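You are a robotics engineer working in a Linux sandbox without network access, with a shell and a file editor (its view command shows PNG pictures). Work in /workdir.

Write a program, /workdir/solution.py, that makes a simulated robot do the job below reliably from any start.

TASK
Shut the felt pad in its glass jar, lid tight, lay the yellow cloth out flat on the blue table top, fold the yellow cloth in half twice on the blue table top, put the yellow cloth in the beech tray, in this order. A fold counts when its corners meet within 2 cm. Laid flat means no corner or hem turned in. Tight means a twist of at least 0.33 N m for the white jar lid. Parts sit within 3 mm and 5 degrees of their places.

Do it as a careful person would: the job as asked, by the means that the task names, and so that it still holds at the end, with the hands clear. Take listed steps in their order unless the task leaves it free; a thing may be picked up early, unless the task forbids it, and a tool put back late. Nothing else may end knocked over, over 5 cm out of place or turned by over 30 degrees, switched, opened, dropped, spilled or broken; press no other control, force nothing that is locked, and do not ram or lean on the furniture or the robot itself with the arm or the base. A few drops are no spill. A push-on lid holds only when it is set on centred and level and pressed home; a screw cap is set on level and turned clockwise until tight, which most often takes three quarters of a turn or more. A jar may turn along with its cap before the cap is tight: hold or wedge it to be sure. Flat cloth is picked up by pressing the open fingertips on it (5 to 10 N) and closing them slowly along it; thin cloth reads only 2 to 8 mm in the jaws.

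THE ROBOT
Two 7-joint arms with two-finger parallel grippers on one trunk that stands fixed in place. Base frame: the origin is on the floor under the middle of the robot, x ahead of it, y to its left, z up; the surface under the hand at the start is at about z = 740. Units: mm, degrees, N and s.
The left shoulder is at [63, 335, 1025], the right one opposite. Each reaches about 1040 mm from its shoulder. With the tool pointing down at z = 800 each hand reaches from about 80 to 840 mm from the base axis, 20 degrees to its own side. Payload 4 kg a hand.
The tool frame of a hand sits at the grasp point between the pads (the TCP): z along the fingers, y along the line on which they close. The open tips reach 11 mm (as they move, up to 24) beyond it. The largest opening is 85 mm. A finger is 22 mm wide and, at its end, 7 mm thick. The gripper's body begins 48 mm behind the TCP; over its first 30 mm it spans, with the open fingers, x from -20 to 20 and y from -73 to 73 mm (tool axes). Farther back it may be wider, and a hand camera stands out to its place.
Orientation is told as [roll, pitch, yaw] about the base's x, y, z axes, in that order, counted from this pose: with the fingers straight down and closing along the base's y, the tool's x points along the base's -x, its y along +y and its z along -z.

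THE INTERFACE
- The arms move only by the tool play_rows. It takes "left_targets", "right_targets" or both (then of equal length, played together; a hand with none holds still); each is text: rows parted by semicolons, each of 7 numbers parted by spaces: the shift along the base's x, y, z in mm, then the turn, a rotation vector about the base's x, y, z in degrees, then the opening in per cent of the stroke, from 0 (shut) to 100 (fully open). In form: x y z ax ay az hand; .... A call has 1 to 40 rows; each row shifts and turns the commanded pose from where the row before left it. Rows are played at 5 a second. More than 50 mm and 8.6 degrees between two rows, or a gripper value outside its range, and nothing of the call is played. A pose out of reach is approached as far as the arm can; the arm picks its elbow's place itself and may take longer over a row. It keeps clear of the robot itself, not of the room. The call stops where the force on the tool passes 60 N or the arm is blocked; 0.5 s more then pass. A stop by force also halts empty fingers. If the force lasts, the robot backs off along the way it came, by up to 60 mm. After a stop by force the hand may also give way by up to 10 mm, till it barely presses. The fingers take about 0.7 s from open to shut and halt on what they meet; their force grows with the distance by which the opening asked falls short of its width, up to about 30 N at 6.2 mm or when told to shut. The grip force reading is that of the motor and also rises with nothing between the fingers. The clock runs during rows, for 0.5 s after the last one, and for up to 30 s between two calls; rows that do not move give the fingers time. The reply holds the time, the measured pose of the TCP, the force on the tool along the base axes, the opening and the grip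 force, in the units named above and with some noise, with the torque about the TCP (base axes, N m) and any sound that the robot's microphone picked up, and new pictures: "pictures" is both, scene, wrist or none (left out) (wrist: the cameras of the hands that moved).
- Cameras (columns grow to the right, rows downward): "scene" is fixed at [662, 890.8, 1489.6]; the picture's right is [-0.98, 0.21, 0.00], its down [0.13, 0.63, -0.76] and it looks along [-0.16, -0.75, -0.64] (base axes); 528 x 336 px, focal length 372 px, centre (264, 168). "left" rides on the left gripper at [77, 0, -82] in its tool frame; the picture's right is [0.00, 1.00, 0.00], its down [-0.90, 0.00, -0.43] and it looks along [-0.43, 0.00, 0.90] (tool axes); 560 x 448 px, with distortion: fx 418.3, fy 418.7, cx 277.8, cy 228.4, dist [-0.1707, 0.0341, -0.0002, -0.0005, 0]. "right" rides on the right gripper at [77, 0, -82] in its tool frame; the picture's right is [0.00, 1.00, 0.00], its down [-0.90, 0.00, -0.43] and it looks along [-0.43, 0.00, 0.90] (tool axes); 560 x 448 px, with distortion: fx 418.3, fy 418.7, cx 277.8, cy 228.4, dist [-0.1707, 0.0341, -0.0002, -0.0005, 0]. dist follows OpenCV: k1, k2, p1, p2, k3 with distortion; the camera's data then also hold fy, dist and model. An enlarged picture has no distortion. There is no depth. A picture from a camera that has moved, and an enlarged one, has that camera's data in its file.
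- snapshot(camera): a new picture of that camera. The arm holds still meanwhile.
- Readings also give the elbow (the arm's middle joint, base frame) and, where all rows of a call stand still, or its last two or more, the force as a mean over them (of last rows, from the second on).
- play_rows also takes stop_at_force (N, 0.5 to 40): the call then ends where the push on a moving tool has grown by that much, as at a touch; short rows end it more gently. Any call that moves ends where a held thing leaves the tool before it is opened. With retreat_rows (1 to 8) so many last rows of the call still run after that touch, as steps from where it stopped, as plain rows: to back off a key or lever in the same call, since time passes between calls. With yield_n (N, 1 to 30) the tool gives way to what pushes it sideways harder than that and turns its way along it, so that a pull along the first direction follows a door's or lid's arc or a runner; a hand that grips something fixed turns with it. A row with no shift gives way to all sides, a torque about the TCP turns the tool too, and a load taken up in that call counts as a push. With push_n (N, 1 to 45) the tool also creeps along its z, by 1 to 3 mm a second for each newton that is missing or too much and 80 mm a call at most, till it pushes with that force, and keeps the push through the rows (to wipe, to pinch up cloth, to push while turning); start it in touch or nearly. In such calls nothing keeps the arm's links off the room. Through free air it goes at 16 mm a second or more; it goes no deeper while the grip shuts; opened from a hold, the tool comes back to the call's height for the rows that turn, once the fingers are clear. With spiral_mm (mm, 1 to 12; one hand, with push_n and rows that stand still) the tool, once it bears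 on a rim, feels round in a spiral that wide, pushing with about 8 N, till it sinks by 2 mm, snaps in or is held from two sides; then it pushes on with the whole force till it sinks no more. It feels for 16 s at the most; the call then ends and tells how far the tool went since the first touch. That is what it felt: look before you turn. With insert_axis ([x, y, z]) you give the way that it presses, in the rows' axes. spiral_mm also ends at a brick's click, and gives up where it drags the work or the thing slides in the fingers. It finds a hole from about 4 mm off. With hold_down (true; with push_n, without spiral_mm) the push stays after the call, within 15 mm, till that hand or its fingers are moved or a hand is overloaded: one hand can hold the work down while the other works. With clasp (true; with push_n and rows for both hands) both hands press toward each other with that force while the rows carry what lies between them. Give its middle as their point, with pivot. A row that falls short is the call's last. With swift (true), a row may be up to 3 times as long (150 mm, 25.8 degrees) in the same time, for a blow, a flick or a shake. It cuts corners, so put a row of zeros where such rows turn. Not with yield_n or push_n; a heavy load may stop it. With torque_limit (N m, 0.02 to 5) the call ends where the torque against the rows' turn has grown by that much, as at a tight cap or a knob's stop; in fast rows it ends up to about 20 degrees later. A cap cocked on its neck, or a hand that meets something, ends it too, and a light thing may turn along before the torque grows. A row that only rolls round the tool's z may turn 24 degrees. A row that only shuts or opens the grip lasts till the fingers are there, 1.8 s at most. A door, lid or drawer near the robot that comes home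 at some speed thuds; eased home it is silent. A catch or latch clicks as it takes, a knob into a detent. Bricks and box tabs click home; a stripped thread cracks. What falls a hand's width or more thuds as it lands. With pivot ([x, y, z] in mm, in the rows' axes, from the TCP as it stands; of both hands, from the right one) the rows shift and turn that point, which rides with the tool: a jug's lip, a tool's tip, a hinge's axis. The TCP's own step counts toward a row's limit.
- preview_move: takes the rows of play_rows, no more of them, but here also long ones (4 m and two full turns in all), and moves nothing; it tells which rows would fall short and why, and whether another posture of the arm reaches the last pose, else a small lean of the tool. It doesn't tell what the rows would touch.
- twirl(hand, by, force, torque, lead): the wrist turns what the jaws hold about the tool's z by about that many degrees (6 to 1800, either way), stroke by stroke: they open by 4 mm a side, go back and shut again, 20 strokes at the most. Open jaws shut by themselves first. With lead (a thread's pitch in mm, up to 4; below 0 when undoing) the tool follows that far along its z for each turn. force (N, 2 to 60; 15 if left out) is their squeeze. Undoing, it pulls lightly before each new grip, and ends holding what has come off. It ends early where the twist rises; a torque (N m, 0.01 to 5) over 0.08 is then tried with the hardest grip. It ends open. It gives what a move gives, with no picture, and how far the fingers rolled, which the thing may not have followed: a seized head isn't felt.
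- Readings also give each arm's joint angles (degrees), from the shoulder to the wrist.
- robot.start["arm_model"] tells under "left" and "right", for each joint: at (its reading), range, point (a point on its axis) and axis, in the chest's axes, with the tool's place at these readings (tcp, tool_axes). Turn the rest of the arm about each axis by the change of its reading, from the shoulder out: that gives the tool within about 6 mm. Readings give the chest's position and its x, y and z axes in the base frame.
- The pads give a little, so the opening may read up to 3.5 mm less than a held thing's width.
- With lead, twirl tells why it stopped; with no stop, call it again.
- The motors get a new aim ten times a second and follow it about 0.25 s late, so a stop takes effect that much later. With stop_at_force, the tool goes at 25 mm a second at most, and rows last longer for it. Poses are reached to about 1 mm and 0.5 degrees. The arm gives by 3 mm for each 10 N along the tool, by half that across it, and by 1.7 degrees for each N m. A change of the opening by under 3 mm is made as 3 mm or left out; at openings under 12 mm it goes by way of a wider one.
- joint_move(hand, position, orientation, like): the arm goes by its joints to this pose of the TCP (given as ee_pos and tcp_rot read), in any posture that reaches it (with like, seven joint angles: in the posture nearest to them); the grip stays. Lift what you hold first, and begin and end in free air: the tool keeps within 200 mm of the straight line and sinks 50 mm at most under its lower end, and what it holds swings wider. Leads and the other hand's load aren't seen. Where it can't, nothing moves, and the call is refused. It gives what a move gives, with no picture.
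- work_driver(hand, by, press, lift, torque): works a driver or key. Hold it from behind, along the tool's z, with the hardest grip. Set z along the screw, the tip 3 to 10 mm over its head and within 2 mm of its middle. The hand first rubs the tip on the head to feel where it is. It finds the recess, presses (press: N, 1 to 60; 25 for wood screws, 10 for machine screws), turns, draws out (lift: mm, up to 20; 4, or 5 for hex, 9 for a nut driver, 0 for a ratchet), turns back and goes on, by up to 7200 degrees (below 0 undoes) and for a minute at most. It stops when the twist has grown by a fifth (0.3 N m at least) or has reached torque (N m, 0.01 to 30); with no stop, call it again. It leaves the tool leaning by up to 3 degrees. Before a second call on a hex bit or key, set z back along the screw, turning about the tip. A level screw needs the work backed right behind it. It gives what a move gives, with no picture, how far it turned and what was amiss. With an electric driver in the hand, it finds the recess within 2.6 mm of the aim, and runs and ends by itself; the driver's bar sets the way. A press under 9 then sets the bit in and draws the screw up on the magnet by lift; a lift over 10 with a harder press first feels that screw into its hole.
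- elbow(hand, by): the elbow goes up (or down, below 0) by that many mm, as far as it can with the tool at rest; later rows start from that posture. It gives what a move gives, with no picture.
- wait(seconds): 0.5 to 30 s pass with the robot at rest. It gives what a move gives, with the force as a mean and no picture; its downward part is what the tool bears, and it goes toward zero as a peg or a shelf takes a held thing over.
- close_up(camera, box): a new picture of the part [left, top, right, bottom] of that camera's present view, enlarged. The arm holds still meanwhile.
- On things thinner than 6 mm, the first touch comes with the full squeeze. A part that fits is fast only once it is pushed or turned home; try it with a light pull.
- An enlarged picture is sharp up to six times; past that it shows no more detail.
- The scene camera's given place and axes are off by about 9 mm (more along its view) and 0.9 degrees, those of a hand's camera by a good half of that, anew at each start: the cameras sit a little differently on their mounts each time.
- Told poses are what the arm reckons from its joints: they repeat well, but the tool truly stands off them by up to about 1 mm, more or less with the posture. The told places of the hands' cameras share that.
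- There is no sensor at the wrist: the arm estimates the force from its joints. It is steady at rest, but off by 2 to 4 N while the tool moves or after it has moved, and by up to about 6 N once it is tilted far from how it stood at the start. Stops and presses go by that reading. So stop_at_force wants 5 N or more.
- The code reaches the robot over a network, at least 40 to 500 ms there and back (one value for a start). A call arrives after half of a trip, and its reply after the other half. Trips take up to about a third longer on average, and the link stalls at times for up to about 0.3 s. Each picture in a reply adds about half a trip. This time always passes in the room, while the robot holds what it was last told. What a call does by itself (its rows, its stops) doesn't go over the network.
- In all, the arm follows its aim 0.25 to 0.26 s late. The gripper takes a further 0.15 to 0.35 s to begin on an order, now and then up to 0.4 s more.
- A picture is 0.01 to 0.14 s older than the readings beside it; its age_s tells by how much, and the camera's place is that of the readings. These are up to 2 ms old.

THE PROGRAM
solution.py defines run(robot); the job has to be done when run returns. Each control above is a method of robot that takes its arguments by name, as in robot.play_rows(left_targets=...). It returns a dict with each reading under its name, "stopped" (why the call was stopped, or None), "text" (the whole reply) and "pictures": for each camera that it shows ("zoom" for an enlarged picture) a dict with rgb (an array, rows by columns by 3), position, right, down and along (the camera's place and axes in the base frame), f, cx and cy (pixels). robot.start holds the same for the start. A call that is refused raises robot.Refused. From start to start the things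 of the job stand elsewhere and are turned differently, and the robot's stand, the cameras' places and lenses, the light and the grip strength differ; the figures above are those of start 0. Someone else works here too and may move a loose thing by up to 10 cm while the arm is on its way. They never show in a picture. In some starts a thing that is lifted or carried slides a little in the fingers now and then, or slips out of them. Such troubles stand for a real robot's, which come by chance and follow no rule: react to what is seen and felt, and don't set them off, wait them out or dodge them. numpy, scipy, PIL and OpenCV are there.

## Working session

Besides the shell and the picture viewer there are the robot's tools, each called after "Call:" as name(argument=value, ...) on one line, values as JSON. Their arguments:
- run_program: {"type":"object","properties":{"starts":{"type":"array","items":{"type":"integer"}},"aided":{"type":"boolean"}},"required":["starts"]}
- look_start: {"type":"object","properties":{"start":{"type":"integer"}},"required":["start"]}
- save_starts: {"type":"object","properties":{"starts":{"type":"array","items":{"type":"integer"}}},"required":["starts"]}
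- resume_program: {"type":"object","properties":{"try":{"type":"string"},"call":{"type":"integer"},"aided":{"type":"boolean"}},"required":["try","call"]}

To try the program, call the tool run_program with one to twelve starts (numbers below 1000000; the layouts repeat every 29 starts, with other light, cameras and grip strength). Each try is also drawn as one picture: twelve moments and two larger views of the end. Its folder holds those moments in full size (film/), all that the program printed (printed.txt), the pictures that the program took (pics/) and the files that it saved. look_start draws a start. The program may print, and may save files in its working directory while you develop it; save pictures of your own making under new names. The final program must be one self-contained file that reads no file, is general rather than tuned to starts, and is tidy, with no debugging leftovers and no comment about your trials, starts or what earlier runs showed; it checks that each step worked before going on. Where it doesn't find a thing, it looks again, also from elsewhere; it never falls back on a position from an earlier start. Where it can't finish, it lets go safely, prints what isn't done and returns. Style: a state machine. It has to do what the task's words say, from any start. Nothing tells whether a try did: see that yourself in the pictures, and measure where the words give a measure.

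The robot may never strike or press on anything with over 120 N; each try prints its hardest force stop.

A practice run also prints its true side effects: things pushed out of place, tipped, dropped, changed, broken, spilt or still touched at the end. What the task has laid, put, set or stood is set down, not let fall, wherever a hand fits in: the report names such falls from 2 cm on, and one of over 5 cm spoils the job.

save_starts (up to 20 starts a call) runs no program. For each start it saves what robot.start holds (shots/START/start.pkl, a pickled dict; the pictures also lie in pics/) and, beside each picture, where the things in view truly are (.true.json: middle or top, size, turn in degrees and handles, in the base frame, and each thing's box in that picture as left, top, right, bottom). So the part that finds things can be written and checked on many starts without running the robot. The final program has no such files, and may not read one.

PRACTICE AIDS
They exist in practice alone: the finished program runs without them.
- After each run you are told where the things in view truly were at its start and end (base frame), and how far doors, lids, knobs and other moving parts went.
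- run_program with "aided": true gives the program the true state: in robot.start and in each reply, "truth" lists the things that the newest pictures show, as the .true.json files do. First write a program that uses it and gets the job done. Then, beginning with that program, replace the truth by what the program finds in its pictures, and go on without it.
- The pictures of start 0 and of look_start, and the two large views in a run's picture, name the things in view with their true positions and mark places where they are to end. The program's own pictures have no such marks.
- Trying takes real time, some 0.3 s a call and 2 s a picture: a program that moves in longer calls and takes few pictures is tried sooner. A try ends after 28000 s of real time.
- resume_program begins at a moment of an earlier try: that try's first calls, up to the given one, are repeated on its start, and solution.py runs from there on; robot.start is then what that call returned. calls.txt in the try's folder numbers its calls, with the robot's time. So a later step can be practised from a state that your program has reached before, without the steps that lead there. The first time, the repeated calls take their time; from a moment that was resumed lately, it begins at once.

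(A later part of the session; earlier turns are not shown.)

```bash
cd /workdir && cat src/g_cloth.py
```

```text
# ---------------------------------------------------------------- the cloth

INSET, STAGES, WIDE, LEAN, PRESS = 17.0, 2, 78.0, 38.0, 9.0
PRESSED, BIAS, LAST_, ROWS = 0, 2.0, 14.0, 6
MISS = [14.0, 30.0, 30.0]
PEEKAT = lambda cloth, tag: None
VARIANT = dict(corner=dict(outer=14.0), lay=dict(glide=45.0, short=16.0, smooth=12.0, ahead=6.0, pitch=36.0, inland=80.0, homeward=70.0, iron=True),
               fold1=dict(pitch=-48.0), fold2=dict(pitch=-48.0, graze=8.0, drags=(180.0, 140.0, 100.0)))
REGRIP = 4.0


def is_flat(outline):
    """Whether the outline is that of the whole cloth, with no corner or hem turned in."""
    corners = outline.corners()
    rim = [xy for k in range(4) for xy in np.linspace(corners[k - 1], corners[k], 9)]
    return bool(outline.whole and outline.share > 0.99 and np.abs(sides_of(corners) - np.tile(CLOTH, 2) - 1.5).max() < 10.0
                and min(outline.depth(xy) for xy in rim) > -7.0)


def fold_miss(outline, long, short):
    """Roughly by how much the corners of a folded cloth miss each other, told by how much larger its outline is than
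    `long` by `short`, where `short` is the halved side."""
    sides = sides_of(outline.corners())
    return min(max(np.hypot(2.0 * max(0.0, sides[k + 1] - short), max(0.0, sides[[k, k - 2]].max() - long)),
                   np.hypot(2.0 * max(0.0, sides[k - 1] - short), 0.0), long - sides[[k, k - 2]].min(),
                   short - sides[[k + 1, k - 1]].min()) for k in (0, 1))


def dog_ears(outline):
    """The corners that are turned in, of a cloth that lies almost flat."""
    corners = outline.corners()
    ways = [unit(unit(corners[k - 1] - corners[k]) + unit(corners[k - 3] - corners[k])) for k in range(4)]
    return [Corner(xy, left_of(inward), inward, inset=0.0, exact=True) for xy, inward in zip(corners, ways)
            if outline.share > 0.9 and outline.depth(xy) < -5.5]


def edge_corner(outline, index, sense, chord):
    along = unit(outline.way(index, sense) + chord)
    return Corner(outline.points[index], along, sense * left_of(along))


def tip_corner(outline, index):
    inward = turned(outline.way(index, 1), outline.angle(index) / 2)
    return Corner(outline.points[index], turned(inward, 45.0), turned(inward, -45.0), 45.0)


def spreading_choices(outline, table, trail):
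    """Pairs of places to take a crumpled cloth by, with their worth and whether the cloth is slack between them.
    Best are the two ends of a whole edge, next a square corner and a point far along its edge, last any two tips.
    What trailed in the last lay hung free, so its corners are true ones, and single."""
    points, count = outline.points, len(outline.points)
    tips = [i for i in outline.tips() if table.margin(points[i]) > 0.0]
    square = {i: np.exp(-((outline.angle(i) - 90.0) / 22.0) ** 2) for i in tips}
    fresh = {i: np.clip(1.0 - ((points[i] - points) @ trail).max() / 220.0, 0.0, 1.0) if trail is not None else 0.0 for i in tips}
    for i in tips:
        fresh[i] = max(fresh[i], np.clip((cdist(points[[i]], points).max() - norm(CLOTH) + 16.0) / 10.0, 0.0, 1.0))
    for i, j in itertools.permutations(tips, 2):
        chord, arc = points[j] - points[i], outline.stretch(i, 1, 0.0, 2.0 * ((j - i) % count))
        bow = np.abs((arc - points[i]) @ left_of(unit(chord))).max()
        if CLOTH[1] - 55.0 < norm(chord) < CLOTH[0] + 14.0 and bow < 45.0:
            worth = 2.4 + square[i] + square[j] + (0.7 + 0.6 * (outline.share > 0.75)) * (fresh[i] + fresh[j]) - np.abs(CLOTH - 5.0 - norm(chord)).min() / 60.0 - bow / 50.0
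            yield worth, [edge_corner(outline, i, 1, unit(chord)), edge_corner(outline, j, -1, -unit(chord))], False
    for i, sense in itertools.product(tips, (1, -1)):
        end = (i + sense * int(outline.straight(i, sense) / 2)) % count
        length = norm(points[end] - points[i])
        flap = np.radians(np.clip(2.0 * outline.angle(end) - 180.0, 1.0, 90.0))
        length = min(length, CLOTH[1]) - 15.0 - max(0.0, min((CLOTH.mean() - length) * np.cos(flap), HEM / np.tan(flap)))
        if length > 150.0 and outline.share < 0.8:
            far = (i + sense * int(length / 2)) % count
            chord = unit(points[far] - points[i])
            yield (square[i] * (0.8 + 1.5 * length / CLOTH[0] + fresh[i]),
                   [edge_corner(outline, i, sense, chord), edge_corner(outline, far, -sense, -chord)], False)
    for i, j in itertools.combinations(tips, 2):
        apart = norm(points[i] - points[j])
        if 175.0 < apart < 400.0:
            worth = 0.3 + 0.3 * (square[i] + square[j]) + 0.4 * (square[i] * fresh[i] + square[j] * fresh[j])
            yield worth, [tip_corner(outline, i), tip_corner(outline, j)], True


class ClothWork:
    """Pinches the cloth up, lets it hang, and lays it down again: flat, folded, or in the tray."""

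    def __init__(self, cell):
        self.cell, self.arms = cell, cell.arms
        self.chance = np.random.default_rng(1)
        self.trail = None
        self.shares = []
        self.size = self.crease = None
        self.expected = None

    def zone(self):
        """The free part of the top, between the jar at its left end and the tray."""
        cell, top = self.cell, self.cell.top
        left = max([-top.half[0] + 30.0] + [top.local(xy)[0] + 68.0 for disc, xy in cell.places.items() if disc is SHUT_JAR])
        right = top.local(cell.tray.corners)[:, 0].min() - 12.0
        left = min(left, right - 425.0)
        return Patch(top.point((left + right) / 2, 0.0), top.u, np.array([(right - left) / 2, top.half[1] - 22.0]))

    def look(self, level=TOP + 2.0):
        cell = self.cell
        near = next(xy for xy in (self.expected, cell.outline and cell.outline.middle, self.zone().centre) if xy is not None)
        self.expected = None
        return cell.look_at_cloth(near, level)

    def rehearse(self, route):
        """Whether the robot itself finds that the hands can go from rest along this route, and back."""
        cell, top = self.cell, self.cell.top
        cell.retire()
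        return self.arms.can_play({side: top.way(side, self.arms.pose(side), first.raised(70.0), PINCH)
                                   + [Step(poses[side]) for poses in route] + top.way(side, route[-1][side], top.rest(side))[:2]
                                   for side, first in route[0].items()})

    def pick(self, plans):
        """The first of the plans that passes its rehearsal, or None."""
        return next((plan for plan in itertools.islice(plans, 8)
                     if self.rehearse([plan.carry.holds, *plan.lift, *plan.run])), None)

    def plan(self, outline, corners, lay):
        return self.pick(plans_to_lay(self.cell.table(), self.zone(), outline, corners, lay))

    def set_on(self, poses, gap):
        """Takes the hands to just above these poses on the cloth."""
        if not self.cell.travel({side: pose.raised(70.0) for side, pose in poses.items()}, gap):
            raise Trouble("the hands can't get to the cloth")
        self.arms.go({side: [Step(pose.raised(12.0), speed=150.0)] for side, pose in poses.items()}, tolerance=12.0)

    def press(self, holds, force=8.0):
        """Presses the open fingertips down on the cloth. Returns the reading that stands for this force."""
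        arms = self.arms
        free = {side: arms.force(side)[2] for side in holds}
        push = force + float(np.clip(max(free.values()), 0.0, 5.0)) * (force > 9.0)
        for rows in (9, 4, 4):
            arms.play({side: [Step(rows=rows)] for side in holds}, push_n=push, insert_axis=DOWN)
            if all(arms.force(side)[2] > min(push - 1.5, free[side] + force - 2.5) for side in holds):
                break
        return push

    def gather(self, holds, force=8.0, gap=14.0):
        """Presses the open fingertips on the cloth and closes them along it, which raises a ridge between them."""
        arms = self.arms
        push = self.press(holds, force) + 1.0
        arms.play({side: [Step(hold.gathered(arms.pose(side), gap, arms.asked[side]), gap, rows=ROWS if force > 9 else 6, ramp=True), Step(rows=2)]
                   for side, hold in holds.items()}, push_n=push, insert_axis=DOWN)
        PEEKAT(self, 'half')
        return push

    def clamp(self, sides, push=0.0):
        arms = self.arms
        if push:
            for _ in range(3):
                slack = [side for side in sides if arms.grip(side) < 17.0]
                if slack:
                    arms.play({side: [Step(gap=max(REGRIP, arms.gap(side) + 1.0))] * (arms.asked[side] < 1.0) + [Step(gap=0.0), Step(rows=3)] for side in slack},
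                              push_n=push, insert_axis=DOWN)
                    PEEKAT(self, 'pressed')
        else:
            arms.play({side: [Step(gap=0.0), Step(arms.pose(side).raised(5.0), rows=3), Step(rows=2)] for side in sides})
        self.squeeze(sides)
        PEEKAT(self, 'shut')

    def pinch(self, holds):
        """Takes hold of the cloth. Of two loose layers, the inner one is wedged out of a ridge that is squeezed at its top;
        so there the ridge is first gathered up into a tall loop, which is then clamped at its foot."""
        arms = self.arms
        loose = {side: hold for side, hold in holds.items() if hold.loose}
        firm = [side for side in holds if side not in loose]
        self.set_on(holds, PINCH)
        if loose:
            for stage in range(STAGES):
                for side in loose:
                    above = arms.pose(side).raised(15.0 * bool(stage))
                    wide = above.shifted(above.axes[:, 2] * (tip_length(arms.asked[side]) - tip_length(WIDE)))
                    arms.play({side: [Step(above, speed=80.0), Step(wide, WIDE, rows=4, ramp=True), Step(rows=1)]})
                    PEEKAT(self, 'wide')
                push = self.gather(loose if stage else holds, PRESS, LAST_ if stage else 14.0)
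                if not stage:
                    self.clamp(firm)
                rise = (WIDE - (14.0 if stage else PINCH)) / 2
                arms.play({other: [Step(arms.pose(other).raised(rise), speed=50.0)] for other in firm})
            self.clamp(loose, push * PRESSED)
            self.squeeze(firm)
        else:
            self.gather(holds)
            self.clamp(holds)
        if not self.holds_all(holds):
            self.release({side: -hold.closing for side, hold in holds.items()})
            raise Trouble("the fingers caught no cloth")

    def squeeze(self, sides):
        """The fingers halt on bunched cloth, which then gives way; they are eased and shut again till they are firm."""
        arms = self.arms
        for _ in range(3):
            slack = [side for side in sides if arms.grip(side) < 17.0]
            if slack:
                arms.play({side: [Step(gap=max(REGRIP, arms.gap(side) + 1.0)), Step(gap=0.0), Step(arms.pose(side).raised(1.5), rows=2)] for side in slack})

    def holds_all(self, holds):
        return all(self.arms.gap(side) > 1.2 for side in holds)

    def follow(self, route, speed, pictures="none"):
        """Goes along a route with the cloth; a hand that loses it on the way goes on all the same."""
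        ways = {side: [Step(poses[side], speed=speed) for poses in route] for side in route[0]}
        if pictures != "none":
            ways = {side: way + [Step(rows=3)] for side, way in ways.items()}
        for _ in range(3):
            stopped = self.arms.play(ways, pictures=pictures)
            if not stopped:
                return
            if "left the tool" not in stopped:
                break
            side = next(iter(ways))
            gaps = [norm(step.pose.p - self.arms.pose(side).p) for step in ways[side] if step.pose]
            ways = {side: way[int(np.argmin(gaps)):] for side, way in ways.items()}
        raise Trouble(stopped)

    def release(self, outward, opening=PINCH, strokes=()):
        """Opens the fingers on the top with the inner one still, so that the outer one strokes the hem out."""
        arms = self.arms
        arms.play({side: [Step(rows=4)] for side in outward}, push_n=4.0, insert_axis=DOWN)
        shrunk = tip_length(0.0) - tip_length(opening)
        arms.play({side: [Step(arms.pose(side).shifted(at(way * opening / 2, 0.0) + shrunk * arms.pose(side).axes[:, 2]),
                               opening, rows=6, ramp=True), Step(rows=2)] for side, way in outward.items()},
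                  push_n=4.0, insert_axis=DOWN)
        PEEKAT(self, 'opened')
        for stroke in strokes:
            arms.play({side: [Step(arms.pose(side).shifted(at(shift, 0.0)), speed=30.0), Step(rows=1)] for side, shift in stroke.items()},
                      push_n=6.0, insert_axis=DOWN)
        arms.play({side: [Step(arms.pose(side).raised(70.0), speed=150.0)] for side in outward})

    def slip_off(self, sides):
        """Opens leaning fingers a little, the lower one staying where it is, and draws them back off the fold."""
        ways = {}
        for side in sides:
            pose = self.arms.pose(side)
            opened = pose.shifted(pose.axes[:, 1] * np.sign(pose.axes[2, 1]) * 10.0)
            clear = opened.shifted(-40.0 * pose.axes[:, 2])
            ways[side] = [Step(opened, 24.0, rows=4, ramp=True), Step(rows=2), Step(clear, speed=50.0), Step(clear.raised(50.0))]
        self.arms.play(ways)
        PEEKAT(self, 'opened')

    def stretch(self, plan):
        """Moves the hands apart till the cloth is taut between them; returns the way down for that span."""
        carry, lay, arms = plan.carry, plan.lay, self.arms
        height = TOP + lay.tail + 70.0
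        wide = replace(carry, spread=lay.span / carry.span)
        out = np.diff([carry.points(plan.hub)["left"], wide.points(plan.hub)["left"]], axis=0)[0]
        leans = wide.poses(wide.points(plan.hub), height)
        self.follow([{side: leans[side].shifted(at(out * k, 0.0)) for side, k in zip(SIDES, (-1, 1))}], 200.0)
        arms.play({side: [Step(leans[side], speed=20.0)] for side in SIDES}, stop_at_force=5.0)
        tips = [arms.pose(side).p + arms.pose(side).axes @ carry.holds[side].tip for side in SIDES]
        carry.spread = (norm(tips[0] - tips[1]) - 4.0) / carry.span
        runs = (carry.run(replace(plan.lane, start=plan.lane.start + shift, edge=plan.lane.edge + shift), lay)
                for shift in np.outer([0.0, 1.0, -1.0], unit(out) * (lay.span - carry.span * carry.spread) / 2))
        run = next(filter(None, runs), None)
        if run is None:
            raise Trouble("the cloth can't be laid at this span")
        return run

    def lay_down(self, plan):
        """Takes the cloth up and lays it out along the plan's lane."""
        carry, lane = plan.carry, plan.lane
        self.pinch(carry.holds)
        self.follow(plan.lift, 220.0)
        run = self.stretch(plan) if plan.lay.span > carry.span > 0.0 else plan.run
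        if plan.lay.iron and not lane.over_edge:
            detour = carry.iron(plan.hub, lane, plan.lay)
            if detour and self.arms.can_play({side: [Step(poses[side]) for poses in detour] for side in SIDES}):
                self.follow(detour, 160.0)
                PEEKAT(self, 'ironed')
        self.follow(run[:1], 180.0)
        self.arms.call("wait", seconds=0.8)
        PEEKAT(self, 'hung')
        if plan.lay.graze:
            self.follow(run[1:3], 100.0)
            PEEKAT(self, 'grazed')
        self.follow(run[3 if plan.lay.graze else 1:4], 160.0)
        PEEKAT(self, 'glide')
        self.follow(run[4:], 60.0)
        PEEKAT(self, 'landed')
        middle = np.mean([pose.p[:2] for pose in run[-1].values()], axis=0)
        across = left_of(lane.way)
        strokes = [{side: lane.way * plan.lay.ahead + across * np.sign(across @ (pose.p[:2] - middle)) * plan.lay.smooth
                    for side, pose in run[-1].items()}] if plan.lay.smooth else []
        if plan.lay.pitch < 0.0:
            self.slip_off(carry.holds)
        else:
            self.release({side: -turned(hold.closing, carry.turn) if hold.gather else lane.way for side, hold in carry.holds.items()},
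                         PINCH, strokes)
        self.trail, self.expected = lane.way, lane.edge + lane.way * plan.lay.length / 2

    def sweep(self, corners, outline):
        """Opens the fingers on the cloth at each of the corners, so that the outer one strokes a dog-ear out."""
        for corner in corners:
            for holds in sorted(pinches(self.cell.table(), [corner], outline, 1.0), key=cost_of):
                (side, hold), = holds.items()
                shut = hold.gathered(hold, 0.0)
                if self.rehearse([{side: shut}, {side: hold.shifted(at(-10.0 * hold.closing, 0.0))}]):
                    self.set_on({side: shut}, 0.0)
                    self.press(holds)
                    self.release({side: -hold.closing}, 70.0)
                    break

    def spread_out(self, outline):
        """One round of opening the cloth up. After rounds that gained nothing, it is shaken up by one tip."""
        table, zone, plans = self.cell.table(), self.zone(), []
        self.shares.append(outline.share)
        near_misses = sum(share > 0.85 for share in self.shares)
        stuck = near_misses > 8 or len(self.shares) > 3 and max(self.shares[-3:]) < min(self.shares[-4] + 0.04, 0.8)
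        whim = 2.5 if near_misses > 3 and outline.share > 0.85 else 0.3
        choices = [(worth + self.chance.uniform(0.0, whim if worth > 2.6 else 0.3), corners, slack)
                   for worth, corners, slack in spreading_choices(outline, table, self.trail)]
        for worth, corners, slack in sorted([] if stuck else choices, key=lambda choice: -choice[0])[:14]:
            if plans and (len(plans) > 2 or worth < max(plan[0] for plan in plans)):
                break
            apart = norm(corners[0].point - corners[1].point)
            whole = apart > CLOTH[1] - 28.0 and not slack
            length = CLOTH.sum() - min(CLOTH, key=lambda side: abs(side - apart)) if whole else CLOTH[0]
            if whole and outline.share > 0.7:
                corners = [replace(corner, **VARIANT["corner"]) for corner in corners]
            for span in (370.0, 290.0) if slack else (378.0, 0.0) if whole else (0.0,):
                lay = Lay(zone, length, min(max(apart, span) + 70.0 * (not whole), 390.0), corners[0].outer + (HEM - 7.0) * ray(corners[0].angle * whole)[0],
                          span=span, fussy=0.3 if slack else 1.0, **(VARIANT["lay"] if whole else {}))
                plan = self.plan(outline, corners, lay)
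                if plan:
                    plans.append((worth - plan.cost / 130.0, plan, whole))
                    break
        if not plans:
            self.shares.clear()
            return self.drag(outline, self.chance.permutation(outline.tips()))
        _, plan, whole = max(plans, key=lambda plan: plan[0])
        self.lay_down(plan)
        if whole and not plan.lane.over_edge:
            self.trail = -plan.lane.way

    def drag(self, outline, tips):
        """Lifts the cloth with one hand by the first of these tips that can be had, and lays it along the front."""
        table, zone = self.cell.table(), self.zone()
        front = Patch(zone.point(0.0, -50.0), zone.u, zone.half - [0.0, 50.0])
        for index in tips:
            corners = [tip_corner(outline, index)]
            plan = table.margin(corners[0].point) > -25.0 and self.plan(outline, corners, Lay(front, CLOTH[0], 200.0, fussy=0.2))
            if plan:
                return self.lay_down(plan)
        raise Trouble("no part of the cloth can be pinched")

    def shove(self, outline):
        """Takes the tip of the heap that lies nearest to the small things over to the heap's far side."""
        cell = self.cell
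        things = np.array(list(cell.places.values()))
        zone = self.zone()
        back = Patch(zone.point(zone.half[0] - 120.0, 60.0), zone.u, np.array([120.0, zone.half[1] - 60.0]))
        for index in sorted(outline.tips(), key=lambda i: cdist(outline.points[i:i + 1], things).min()):
            corners = [tip_corner(outline, index)]
            plan = self.plan(outline, corners, Lay(back, 200.0, 150.0, fussy=0.2))
            if plan:
                return self.lay_down(plan)
        raise Trouble("the cloth can't be got out of the way")

    def fold(self, outline, sides, crease, bias):
        """Lifts the cloth by both ends of its middle line, so that the halves hang evenly, and lays it down so.
        The lower half takes the longer way round the fingers, so it is given `bias` more. Tells whether there was a way."""
        plans = [plans_to_fold(self.cell.table(), self.zone(), self.cell.tray, outline, k, crease) for k in sides]
        plan = self.pick(heapq.merge(*plans))
        if plan is None:
            return False
        upper = at(turned(-plan.lane.way, -plan.carry.turn), 0.0)
        plan.carry.holds = {side: hold.shifted(upper * bias) for side, hold in plan.carry.holds.items()}
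        self.lay_down(plan)
        self.size, self.crease, self.trail = (plan.lay.width, plan.lay.length), plan.lane.way, None
        return True

    def tow(self, outline, tows_from):
        """Takes the folded cloth by its last crease and draws it along. Tells whether there was a way."""
        for holds, route, way in routes_to_tow(self.cell.table(), outline, self.crease, tows_from)[:6]:
            if self.rehearse([holds, *route]):
                self.pinch(holds)
                self.follow(route[:-1], 130.0)
                self.follow(route[-1:], 60.0)
                self.release(dict.fromkeys(holds, way), 34.0)
                self.crease, self.expected = way, next(iter(route[-1].values())).p[:2] - 55.0 * way
                return True
        return False
```

```bash
cd /workdir && cat src/d_plan.py
```

```text
# ---------------------------------------------------------------- planning a lay

PINCH = 50.0  # the opening with which the fingers are set on the cloth
GATHER = 18.0  # how far the hand follows the outer finger in, so that the inner one stands still
HEM = 66.0  # the cloth between its edge and the inner finger
SCOOP = 35.0  # how much of the folded cloth the fingers scoop up
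TRAIL = 145.0  # how far behind the hand the point lies that drawn cloth turns about
ROLL, CREST, TUG = 12.0, 100.0, 100.0
LEANS = [(a, b) for a in range(-72, 73, 12) for b in range(-60, 61, 12) if np.hypot(a, b) < 74]


@dataclass
class Pinch(Pose):
    """Open fingertips on the cloth: the way that they gather it, how far the hand follows, the place where they
    end up holding it, that point of the tool, and the corner's `loose` and `roll`."""
    closing: np.ndarray = None
    gather: float = 0.0
    point: np.ndarray = None
    tip: np.ndarray = None
    loose: bool = False
    roll: float = 0.0

    def gathered(self, pose, gap, opening=PINCH):
        """Where the hand that stands at `pose` is to be when its fingers have closed from `opening` to `gap`."""
        tips = pose.p + pose.axes @ [self.tip[0], 0.0, tip_length(opening)] + at(self.closing * self.gather, 0.0)
        return Pose(tips, pose.heading, pose.lean + self.closing * self.roll).carrying([self.tip[0], 0.0, tip_length(gap)])


def pinch_offers(corner, outline, sense, fussy):
    """Ways to pinch the cloth at a corner, with the camera to one side (sense 1 or -1) of the closing line.
    The hand leans only across that line, so that both fingertips touch."""
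    slides = sorted(itertools.product(range(0, 61, 6), range(0, 31, 6)), key=norm)
    gather = GATHER * (corner.outer > -PINCH / 2)
    offers = []
    for angle in corner.angle + np.array([0.0, 9.0, -9.0] if corner.exact else [0.0, 15.0, -15.0, 30.0, -30.0, 45.0, -45.0, 67.0, -67.0, 90.0]):
        c, s = ray(angle)
        closing = c * corner.inward + s * corner.along
        first = corner.point + corner.along * (corner.inset + abs(s) * PINCH / 2) + corner.inward * (corner.outer + abs(c) * PINCH / 2)
        spots = (first + a * corner.along + b * corner.inward for a, b in slides)
        spot = next((p for p in spots if corner.exact or min(outline.depth(p + k * closing * PINCH / 2) for k in (-1, 1)) > 2.0), None)
        if spot is None:
            continue
        heading = bearing(closing) + 90.0 * sense
        for tilt in np.arange(-48.0, 49.0, 8.0):
            if corner.loose and tilt * ray(heading) @ corner.along < LEAN:
                continue
            edge = -11.0 * np.sign(tilt)
            cost = 0.5 * abs(tilt) + (6.0 if corner.exact else fussy) * abs(angle - corner.angle) + 0.5 * norm(spot - first)
            pinch = Pinch(at(spot, TOP + 1.0), heading, ray(heading) * tilt + closing * corner.roll / 2, cost, closing, gather,
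                          spot + closing * gather, np.array([edge, 0.0, tip_length(0.0)]), corner.loose, corner.roll)
            offers.append(pinch.carrying([edge, 0.0, tip_length(PINCH)]))
    return offers


def pinches(table, corners, outline, fussy):
    """All the sets of pinches, by hand, with which one or two corners can be taken."""
    offers = [{sense: pinch_offers(corner, outline, sense, fussy) for sense in (1, -1)} for corner in corners]
    found = (table.choose({side: offer[sense] for side, offer, sense in zip(sides, offers, senses)}, PINCH)
             for sides in itertools.permutations(SIDES, len(corners))
             for senses in itertools.product((1, -1), repeat=len(corners)))
    return [holds for holds in found if holds]


def cost_of(poses):
    return sum(pose.cost for pose in poses.values())


def unwinds(first, second):
    """Whether a wrist would have to go the long way round between two sets of poses."""
    return any(abs(spin(side, second[side]) - spin(side, pose)) > 150.0 for side, pose in first.items())


@dataclass
class Lane:
    """Where cloth is laid: the hands start above `start` and go along `way`; its trailing edge ends at `edge`."""
    start: np.ndarray
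    edge: np.ndarray
    way: np.ndarray
    over_edge: bool
    cost: float


@dataclass
class Lay:
    """What is to be done with the cloth: it is `length` long, `head` of it in the fingers or ahead of them, and `width`
    wide, and is to lie on the `floor` within `area`; the hands may first pull it taut, `span` apart at the most."""
    area: Patch
    length: float
    width: float
    head: float = HEM
    span: float = 0.0
    fussy: float = 1.0
    glide: float = 34.0
    back: float = 0.0
    smooth: float = 0.0
    ahead: float = 0.0
    short: float = 20.0
    pitch: float = 0.0
    graze: float = 0.0
    drags: tuple = (90.0, 50.0, 20.0)
    inland: float = 23.0
    homeward: float = 0.0
    iron: bool = False

    @property
    def tail(self):
        return self.length - self.head

    def lanes(self, table):
        area = self.area
        for angle in np.arange(0.0, 360.0, 22.5):
            way = turned(area.u, angle)
            over_edge = bool(way @ table.v > 0.99)
            for drag in (0.0,) if over_edge else self.drags:
                length = self.length + drag
                slack = area.half - (np.abs(ray(angle)) * length + np.abs(ray(angle + 90.0)) * self.width) / 2
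                if slack.min() < 0.0:
                    continue
                for u, v in itertools.product(*(np.linspace(-s, s, 1 + 2 * int(np.ceil(s / 70))) for s in slack)):
                    edge = area.point(u, v) - way * (length / 2 - drag)
                    back = table.local(edge)[1] + table.half[1] + 22.0 if over_edge else drag or 115.0
                    cost = 0.0 if over_edge else self.inland + 0.3 * (self.drags[0] - drag) + self.homeward * max(0.0, -way @ table.v)
                    cost += 8.0 * (np.abs([u, v]) >= slack).sum()
                    cost += self.homeward * abs((edge + way * self.length)[1]) / 700.0 * (not over_edge)
                    yield Lane(edge - way * back, edge, way, over_edge, cost + 0.01 * np.hypot(u, v))


@dataclass
class Carry:
    """Cloth in one or both hands. The line between them is to be turned by `turn`, and made `spread` times as long."""
    table: Table
    holds: dict
    turn: float
    spread: float = 1.0

    @property
    def middle(self):
        return np.mean([hold.point for hold in self.holds.values()], axis=0)

    @property
    def span(self):
        return 2.0 * norm(next(iter(self.holds.values())).point - self.middle)

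    def points(self, middle, short=0.0):
        """The places of the hands round a middle, with `short` degrees of the turn still to come."""
        return {side: middle + turned(hold.point - self.middle, self.turn - short) * self.spread
                for side, hold in self.holds.items()}

    def poses(self, points, z, short=0.0, opening=0.0, pitch=(0.0, 0.0)):
        """Poses that hold the cloth at these points, the fingers pointing as nearly `pitch` off straight down as may be.
        With an opening, they are to let go there: the fingertips' lowest corner is at z, and either finger has that much room."""
        offers, touching = {}, opening > 0.0
        for side, hold in self.holds.items():
            heading = hold.heading + self.turn - short
            first = hold.lean @ ray(hold.heading)
            wanted = norm(pitch) * np.sign(pitch @ left_of(ray(heading)))
            lag = (STAGES * (WIDE - 14.0) + 14.0 - PINCH) / 2 * hold.loose * (at(unit(pitch), 0.0) if norm(pitch) else -UP)
            offers[side] = []
            for a, b in LEANS:
                if hold.loose and a * np.sign(first) < LEAN - 5.0:
                    continue
                cost = 0.5 * abs(a) + 0.2 * abs(a - first) + (1.5 if touching else 0.7) * abs(b - wanted)
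                pose = Pose(at(points[side], z) + lag, heading, turned(np.array([a, b], float), heading), cost)
                rise = 11.0 * abs(pose.axes[2, 0]) + hold.tip[0] * pose.axes[2, 0] + 8.0 * abs(pose.axes[2, 1])
                offers[side].append(pose.carrying(hold.tip - pose.axes[2] * rise * touching))
        return self.table.choose(offers, 2.0 * opening)

    def route(self, marks):
        """Poses for each of the marks, or None if one is out of reach or a wrist would have to unwind on the way."""
        found = []
        for mark in marks:
            poses = self.poses(*mark)
            if not poses or found and unwinds(found[-1], poses):
                return None
            found.append(poses)
        return found

    def lift(self, hub, lay):
        """Up from the top and round, till the cloth hangs free over the hub."""
        height = lay.tail + 70.0
        parts = np.linspace(0.0, 1.0, 2 + int(abs(self.turn) / 30.0 + 1.0))
        return self.route((self.points(self.middle + (hub - self.middle) * part, short),
                           TOP + 80.0 + (height - 80.0) * min(1.0, 1.6 * part), short)
                          for part, short in zip(parts, self.turn * (1.0 - parts)))

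    def iron(self, hub, lane, lay):
        """From hanging free over the hub, a detour that draws the cloth's end over the front edge, to open tucks."""
        table, height = self.table, TOP + lay.tail + 70.0
        short = wrap(bearing(lane.way) - bearing(table.v))
        for aside, reach in itertools.product((0.0, -60.0, 60.0), (250.0, 200.0)):
            front = table.point(table.local(lay.area.centre)[0] + aside, -table.half[1] - 22.0)
            over = front + table.v * reach
            marks = [(hub, height, 0.0), ((hub + front) / 2, height, 0.5), (front, height, 1.0), (front, TOP + 200.0, 1.0),
                     (over, TOP + 90.0, 1.0), (over, TOP + 220.0, 1.0), ((over + hub) / 2, height, 1.0), (hub, height, 0.5), (hub, height, 0.0)]
            route = self.route((self.points(xy, short * part), z, short * part) for xy, z, part in marks)
            if route:
                return route
        return []

    def run(self, lane, lay):
        """From hanging free, down along the lane to the floor. The cloth's end brushes the floor first, or its edge."""
        if lane.over_edge:
            hang = min(200.0, lay.tail - 50.0)
            marks = [(lane.start, hang), (lane.start + lane.way * 0.85 * hang, lay.glide + 6.0)]
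        else:
            graze = max(60.0, norm(lane.edge - lane.start) - 30.0) if lay.graze else 60.0
            marks = [(lane.start, lay.tail + 12.0 + lay.graze), (lane.start + lane.way * graze, lay.tail - 18.0 + lay.graze)]
        marks = [(self.points(xy), TOP + z) for xy, z in [(lane.start, lay.tail + 70.0), *marks]]
        pitch = lane.way * lay.pitch
        marks.append((self.points(lane.edge + lane.way * (lay.tail - lay.short)), TOP + lay.glide, 0.0, 0.0, pitch))
        end = self.points(lane.edge + lane.way * (lay.tail - lay.back))
        if lay.pitch:
            marks.append((end, TOP + 5.0, 0.0, 1.0, pitch))
        return self.route(marks + [(end, TOP + 5.0, 0.0, PINCH)] * (lay.pitch >= 0.0))


def strain(side, xy):
    """Roughly how many degrees the hand has to lean to get there."""
    return max(0.0, norm(xy - SHOULDER[side][:2]) - 660.0) / 5.0


@dataclass(eq=False)
class Plan:
    lay: Lay
    carry: Carry
    lane: Lane
    hub: np.ndarray
    cost: float
    lift: list = None
    run: list = None

    def __lt__(self, other):
        return self.cost < other.cost

    @property
    def wide(self):
        """The carry with the hands as far apart as they may come."""
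        return replace(self.carry, spread=max(1.0, self.lay.span / max(self.carry.span, 1.0)))


def drafts(table, zone, outline, corners, lay):
    """Pairings of pinches and lanes, with a first guess of their cost.
    A held hem comes out flat only if it lands the same side up as it lay, which is what sets the turn."""
    spots, lanes = zone.grid(30.0, -110.0).reshape(-1, 2), list(lay.lanes(table))
    for holds in pinches(table, corners, outline, lay.fussy):
        points = [hold.point for hold in holds.values()]
        body = corners[0].inward if len(points) == 1 else left_of(unit(points[1] - points[0]))
        bodies = [body * np.sign(body @ (outline.middle - points[0]))] if next(iter(holds.values())).gather else [body, -body]
        hub = min(spots, key=lambda xy: max(norm(xy - SHOULDER[side][:2]) for side in holds) + 0.3 * norm(xy - zone.centre))
        for lane, body in itertools.product(lanes, bodies):
            turn = wrap(bearing(-lane.way) - bearing(body))
            plan = Plan(lay, Carry(table, holds, turn), lane, hub, cost_of(holds) + lane.cost + abs(turn) / 9.0)
            strains = [strain(side, xy) for middle in (lane.start, lane.edge + lane.way * lay.tail)
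                       for side, xy in plan.wide.points(middle).items()]
            if max(strains) < 75.0 and (len(points) == 1 or abs(turn) < 140.0):
                yield replace(plan, cost=plan.cost + 0.5 * sum(strains))


def repriced(plans, surcharge, patience):
    """The plans, which come cheapest first, in the order that they have with a surcharge; None rules a plan out.
    The cheapest so far is given out at the latest when `patience` of them are waiting."""
    waiting = []
    for plan in plans:
        while waiting and (waiting[0].cost <= plan.cost or len(waiting) > patience):
            yield heapq.heappop(waiting)
        more = surcharge(plan)
        if more is not None:
            plan.cost += more
            heapq.heappush(waiting, plan)
    yield from sorted(waiting)


def plans_to_lay(table, zone, outline, corners, lay, after=lambda plan: 0.0):
    """Ways to take the cloth by the corners and lay it, the cheapest first. `after` tells what a plan costs later on."""
    lifts = {}

    def work_out(plan):
        wide, key = plan.wide, (id(plan.carry.holds), round(plan.carry.turn))
        if key not in lifts:
            lift = wide.poses(wide.points(plan.hub), TOP + lay.tail + 70.0) and plan.carry.lift(plan.hub, lay)
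            lifts[key] = lift, 50.0 * bool(lift and lay.iron and not plan.lane.over_edge and not wide.iron(plan.hub, plan.lane, lay))
        plan.lift, unironed = lifts[key]
        plan.run = plan.lift and wide.run(plan.lane, lay)
        return 0.5 * cost_of(plan.run[-1]) + unironed if plan.run and not unwinds(plan.lift[-1], plan.run[0]) else None

    plans = repriced(sorted(drafts(table, zone, outline, corners, lay)), after, 1000)
    return repriced(itertools.islice(plans, 400), work_out, 14)


def middle_line(corners, k, crease=None):
    """The two ends of the line that halves the k-th side of a rectangle and the opposite one, to be pinched astride.
    If the cloth has a crease toward some way, its layers are loose at the other end."""
    ends = [(corners[i] + corners[(i + 1) % 4]) / 2 for i in (k, (k + 2) % 4)]
    along = unit(ends[1] - ends[0])
    loose = [crease is not None and way @ crease > 0.0 for way in (along, -along)]
    return [Corner(end, way, left_of(along), inset=INSET if free else 11.0, outer=-PINCH / 2, exact=True, loose=free)
            for end, way, free in zip(ends, (along, -along), loose)]


def plans_to_fold(table, zone, tray, outline, k, crease):
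    """Ways to halve the k-th side of the cloth, the cheapest first, with a look ahead to the next step: the pinch for
    the second fold, or if there is a crease already, the way into the tray."""
    corners, costs = outline.corners(), {}
    lengths = sides_of(corners)
    length, width = lengths[[k, k - 2]].mean() / 2, lengths[[k - 1, k - 3]].mean()

    def next_step(plan):
        lane = plan.lane
        key = tuple(np.round(np.concatenate([lane.edge / 30.0, lane.way * 10.0])))
        if key not in costs and crease is None:
            strip = Patch(lane.edge + lane.way * length / 2, left_of(lane.way), np.array([width, length]) / 2).corners
            costs[key] = min(map(cost_of, pinches(table, middle_line(strip, 0, lane.way), Outline(strip), 3.0)), default=500.0)
        elif key not in costs:
            hitch = lane.edge + lane.way * (length - SCOOP + TUG)
            found = tows(table, tray, hitch, lane.way, length) if zone.margin(hitch + lane.way * (SCOOP + 25.0)) > 0.0 else ()
            costs[key] = min((tow.cost for tow in found), default=500.0) + 150.0 * lane.over_edge
        return costs[key]

    lay = Lay(zone, length, width, head=PINCH / 2, **VARIANT["fold2" if crease is not None else "fold1"])
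    return plans_to_lay(table, zone, outline, middle_line(corners, k, crease), lay, next_step)


@dataclass
class Tow:
    """The places of a hand that draws the folded cloth along, its heights, and by how much the cloth has turned at each."""
    places: np.ndarray
    heights: np.ndarray
    turns: np.ndarray
    cost: float = 0.0


def tugs(hitch, crease, _):
    """A short pull straight on."""
    yield Tow(hitch + np.outer([0.5 * TUG, TUG - 10.0, TUG], crease), TOP + np.array([24.0, 24.0, 7.0]), np.zeros(3))


def tow_to(goal, way, hitch, crease, lead, ahead):
    """The places of a hand that draws the cloth, never pushing it, to arrive along `way`, and the cloth's heading at each.
    It goes `lead` steps straight on, and then aims at the line of arrival, so many mm `ahead`."""
    places, headings = [hitch], [bearing(crease)]
    while (goal - places[-1]) @ way > 1.0 and len(places) < 24:
        aim = goal - way * max(0.0, (goal - places[-1]) @ way - ahead)
        off = np.clip(wrap(bearing(aim - places[-1]) - headings[-1]), -85.0, 85.0) * (len(places) > lead)
        step = ray(headings[-1] + off) * min(40.0, norm(goal - places[-1]))
        places.append(places[-1] + step)
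        headings.append(headings[-1] + wrap(bearing(step + ray(headings[-1]) * TRAIL) - headings[-1]))
    return np.array(places[1:]), np.array(headings[1:])


def tows(top, tray, hitch, crease, length):
    """The ways into the tray, for cloth that is held at `hitch` and trails `length` back from its crease."""
    for way in (tray.u, tray.v, -tray.u, -tray.v):
        rim, goal = tray.centre - way * TRAY_HALF.mean(), tray.centre + way * (length / 2 - SCOOP + 5.0)
        if (rim - hitch) @ way < 20.0 or way @ top.u < 0.6:
            continue
        for lead, ahead in itertools.product(range(5), (50.0, 100.0, 200.0)):
            places, headings = tow_to(goal, way, hitch, crease, lead, ahead)
            over = int(np.argmax((places - rim) @ way > 0.0))
            skew, aside = abs(wrap(headings[over] - bearing(way))), abs((places[over] - rim) @ left_of(way))
            turns = headings - bearing(crease)
            if norm(places[-1] - goal) < 1.0 and skew < 35.0 and aside < 25.0 and top.margin(places) > 40.0:
                rising = np.interp([tray.margin(xy) for xy in places], [-120.0, -45.0], [24.0, CREST])
                heights = TOP + np.minimum(rising, np.interp(np.linalg.norm(places - goal, axis=1), [0.0, 150.0], [40.0, CREST]))
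                heights[-1] = TRAY_FLOOR + 7.0
                yield Tow(places, heights, turns, 0.4 * np.abs(np.diff(turns, prepend=0.0)).sum() + skew + aside + 0.5 * len(places))


def routes_to_tow(table, outline, crease, tows_from):
    """Pinches at the middle of the last crease, with routes along the tows and the way that the cloth then points; the
    cheapest first. The cloth never hangs free, for then its inner layer would slide out."""
    corners, found = outline.corners(), []
    k = min(range(4), key=lambda k: side_corners(corners, k)[0].inward @ crease)
    ends, length = side_corners(corners, k), sides_of(corners)[[k - 1, k - 3]].mean()
    middle = replace(ends[0], point=(ends[0].point + ends[1].point) / 2, inset=0.0, outer=SCOOP - PINCH, exact=True, roll=ROLL)
    for holds in pinches(table, [middle], outline, 1.0):
        (side, hold), = holds.items()
        for tow in sorted(tows_from(hold.point, -hold.closing, length), key=lambda tow: tow.cost)[:4]:
            carry = Carry(table, holds, tow.turns[-1])
            marks = [({side: xy}, z, carry.turn - turn) for xy, z, turn in zip(tow.places, tow.heights, tow.turns)]
            route = carry.route([({side: hold.point}, max(TOP + 20.0, tow.heights[0] - 30.0), carry.turn), *marks[:-1], (*marks[-1], 34.0)])
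            if route:
                found.append((hold.cost + tow.cost + np.mean([cost_of(poses) for poses in route]), holds, route, turned(-hold.closing, carry.turn)))
    return [item[1:] for item in sorted(found, key=lambda item: item[0])]
```

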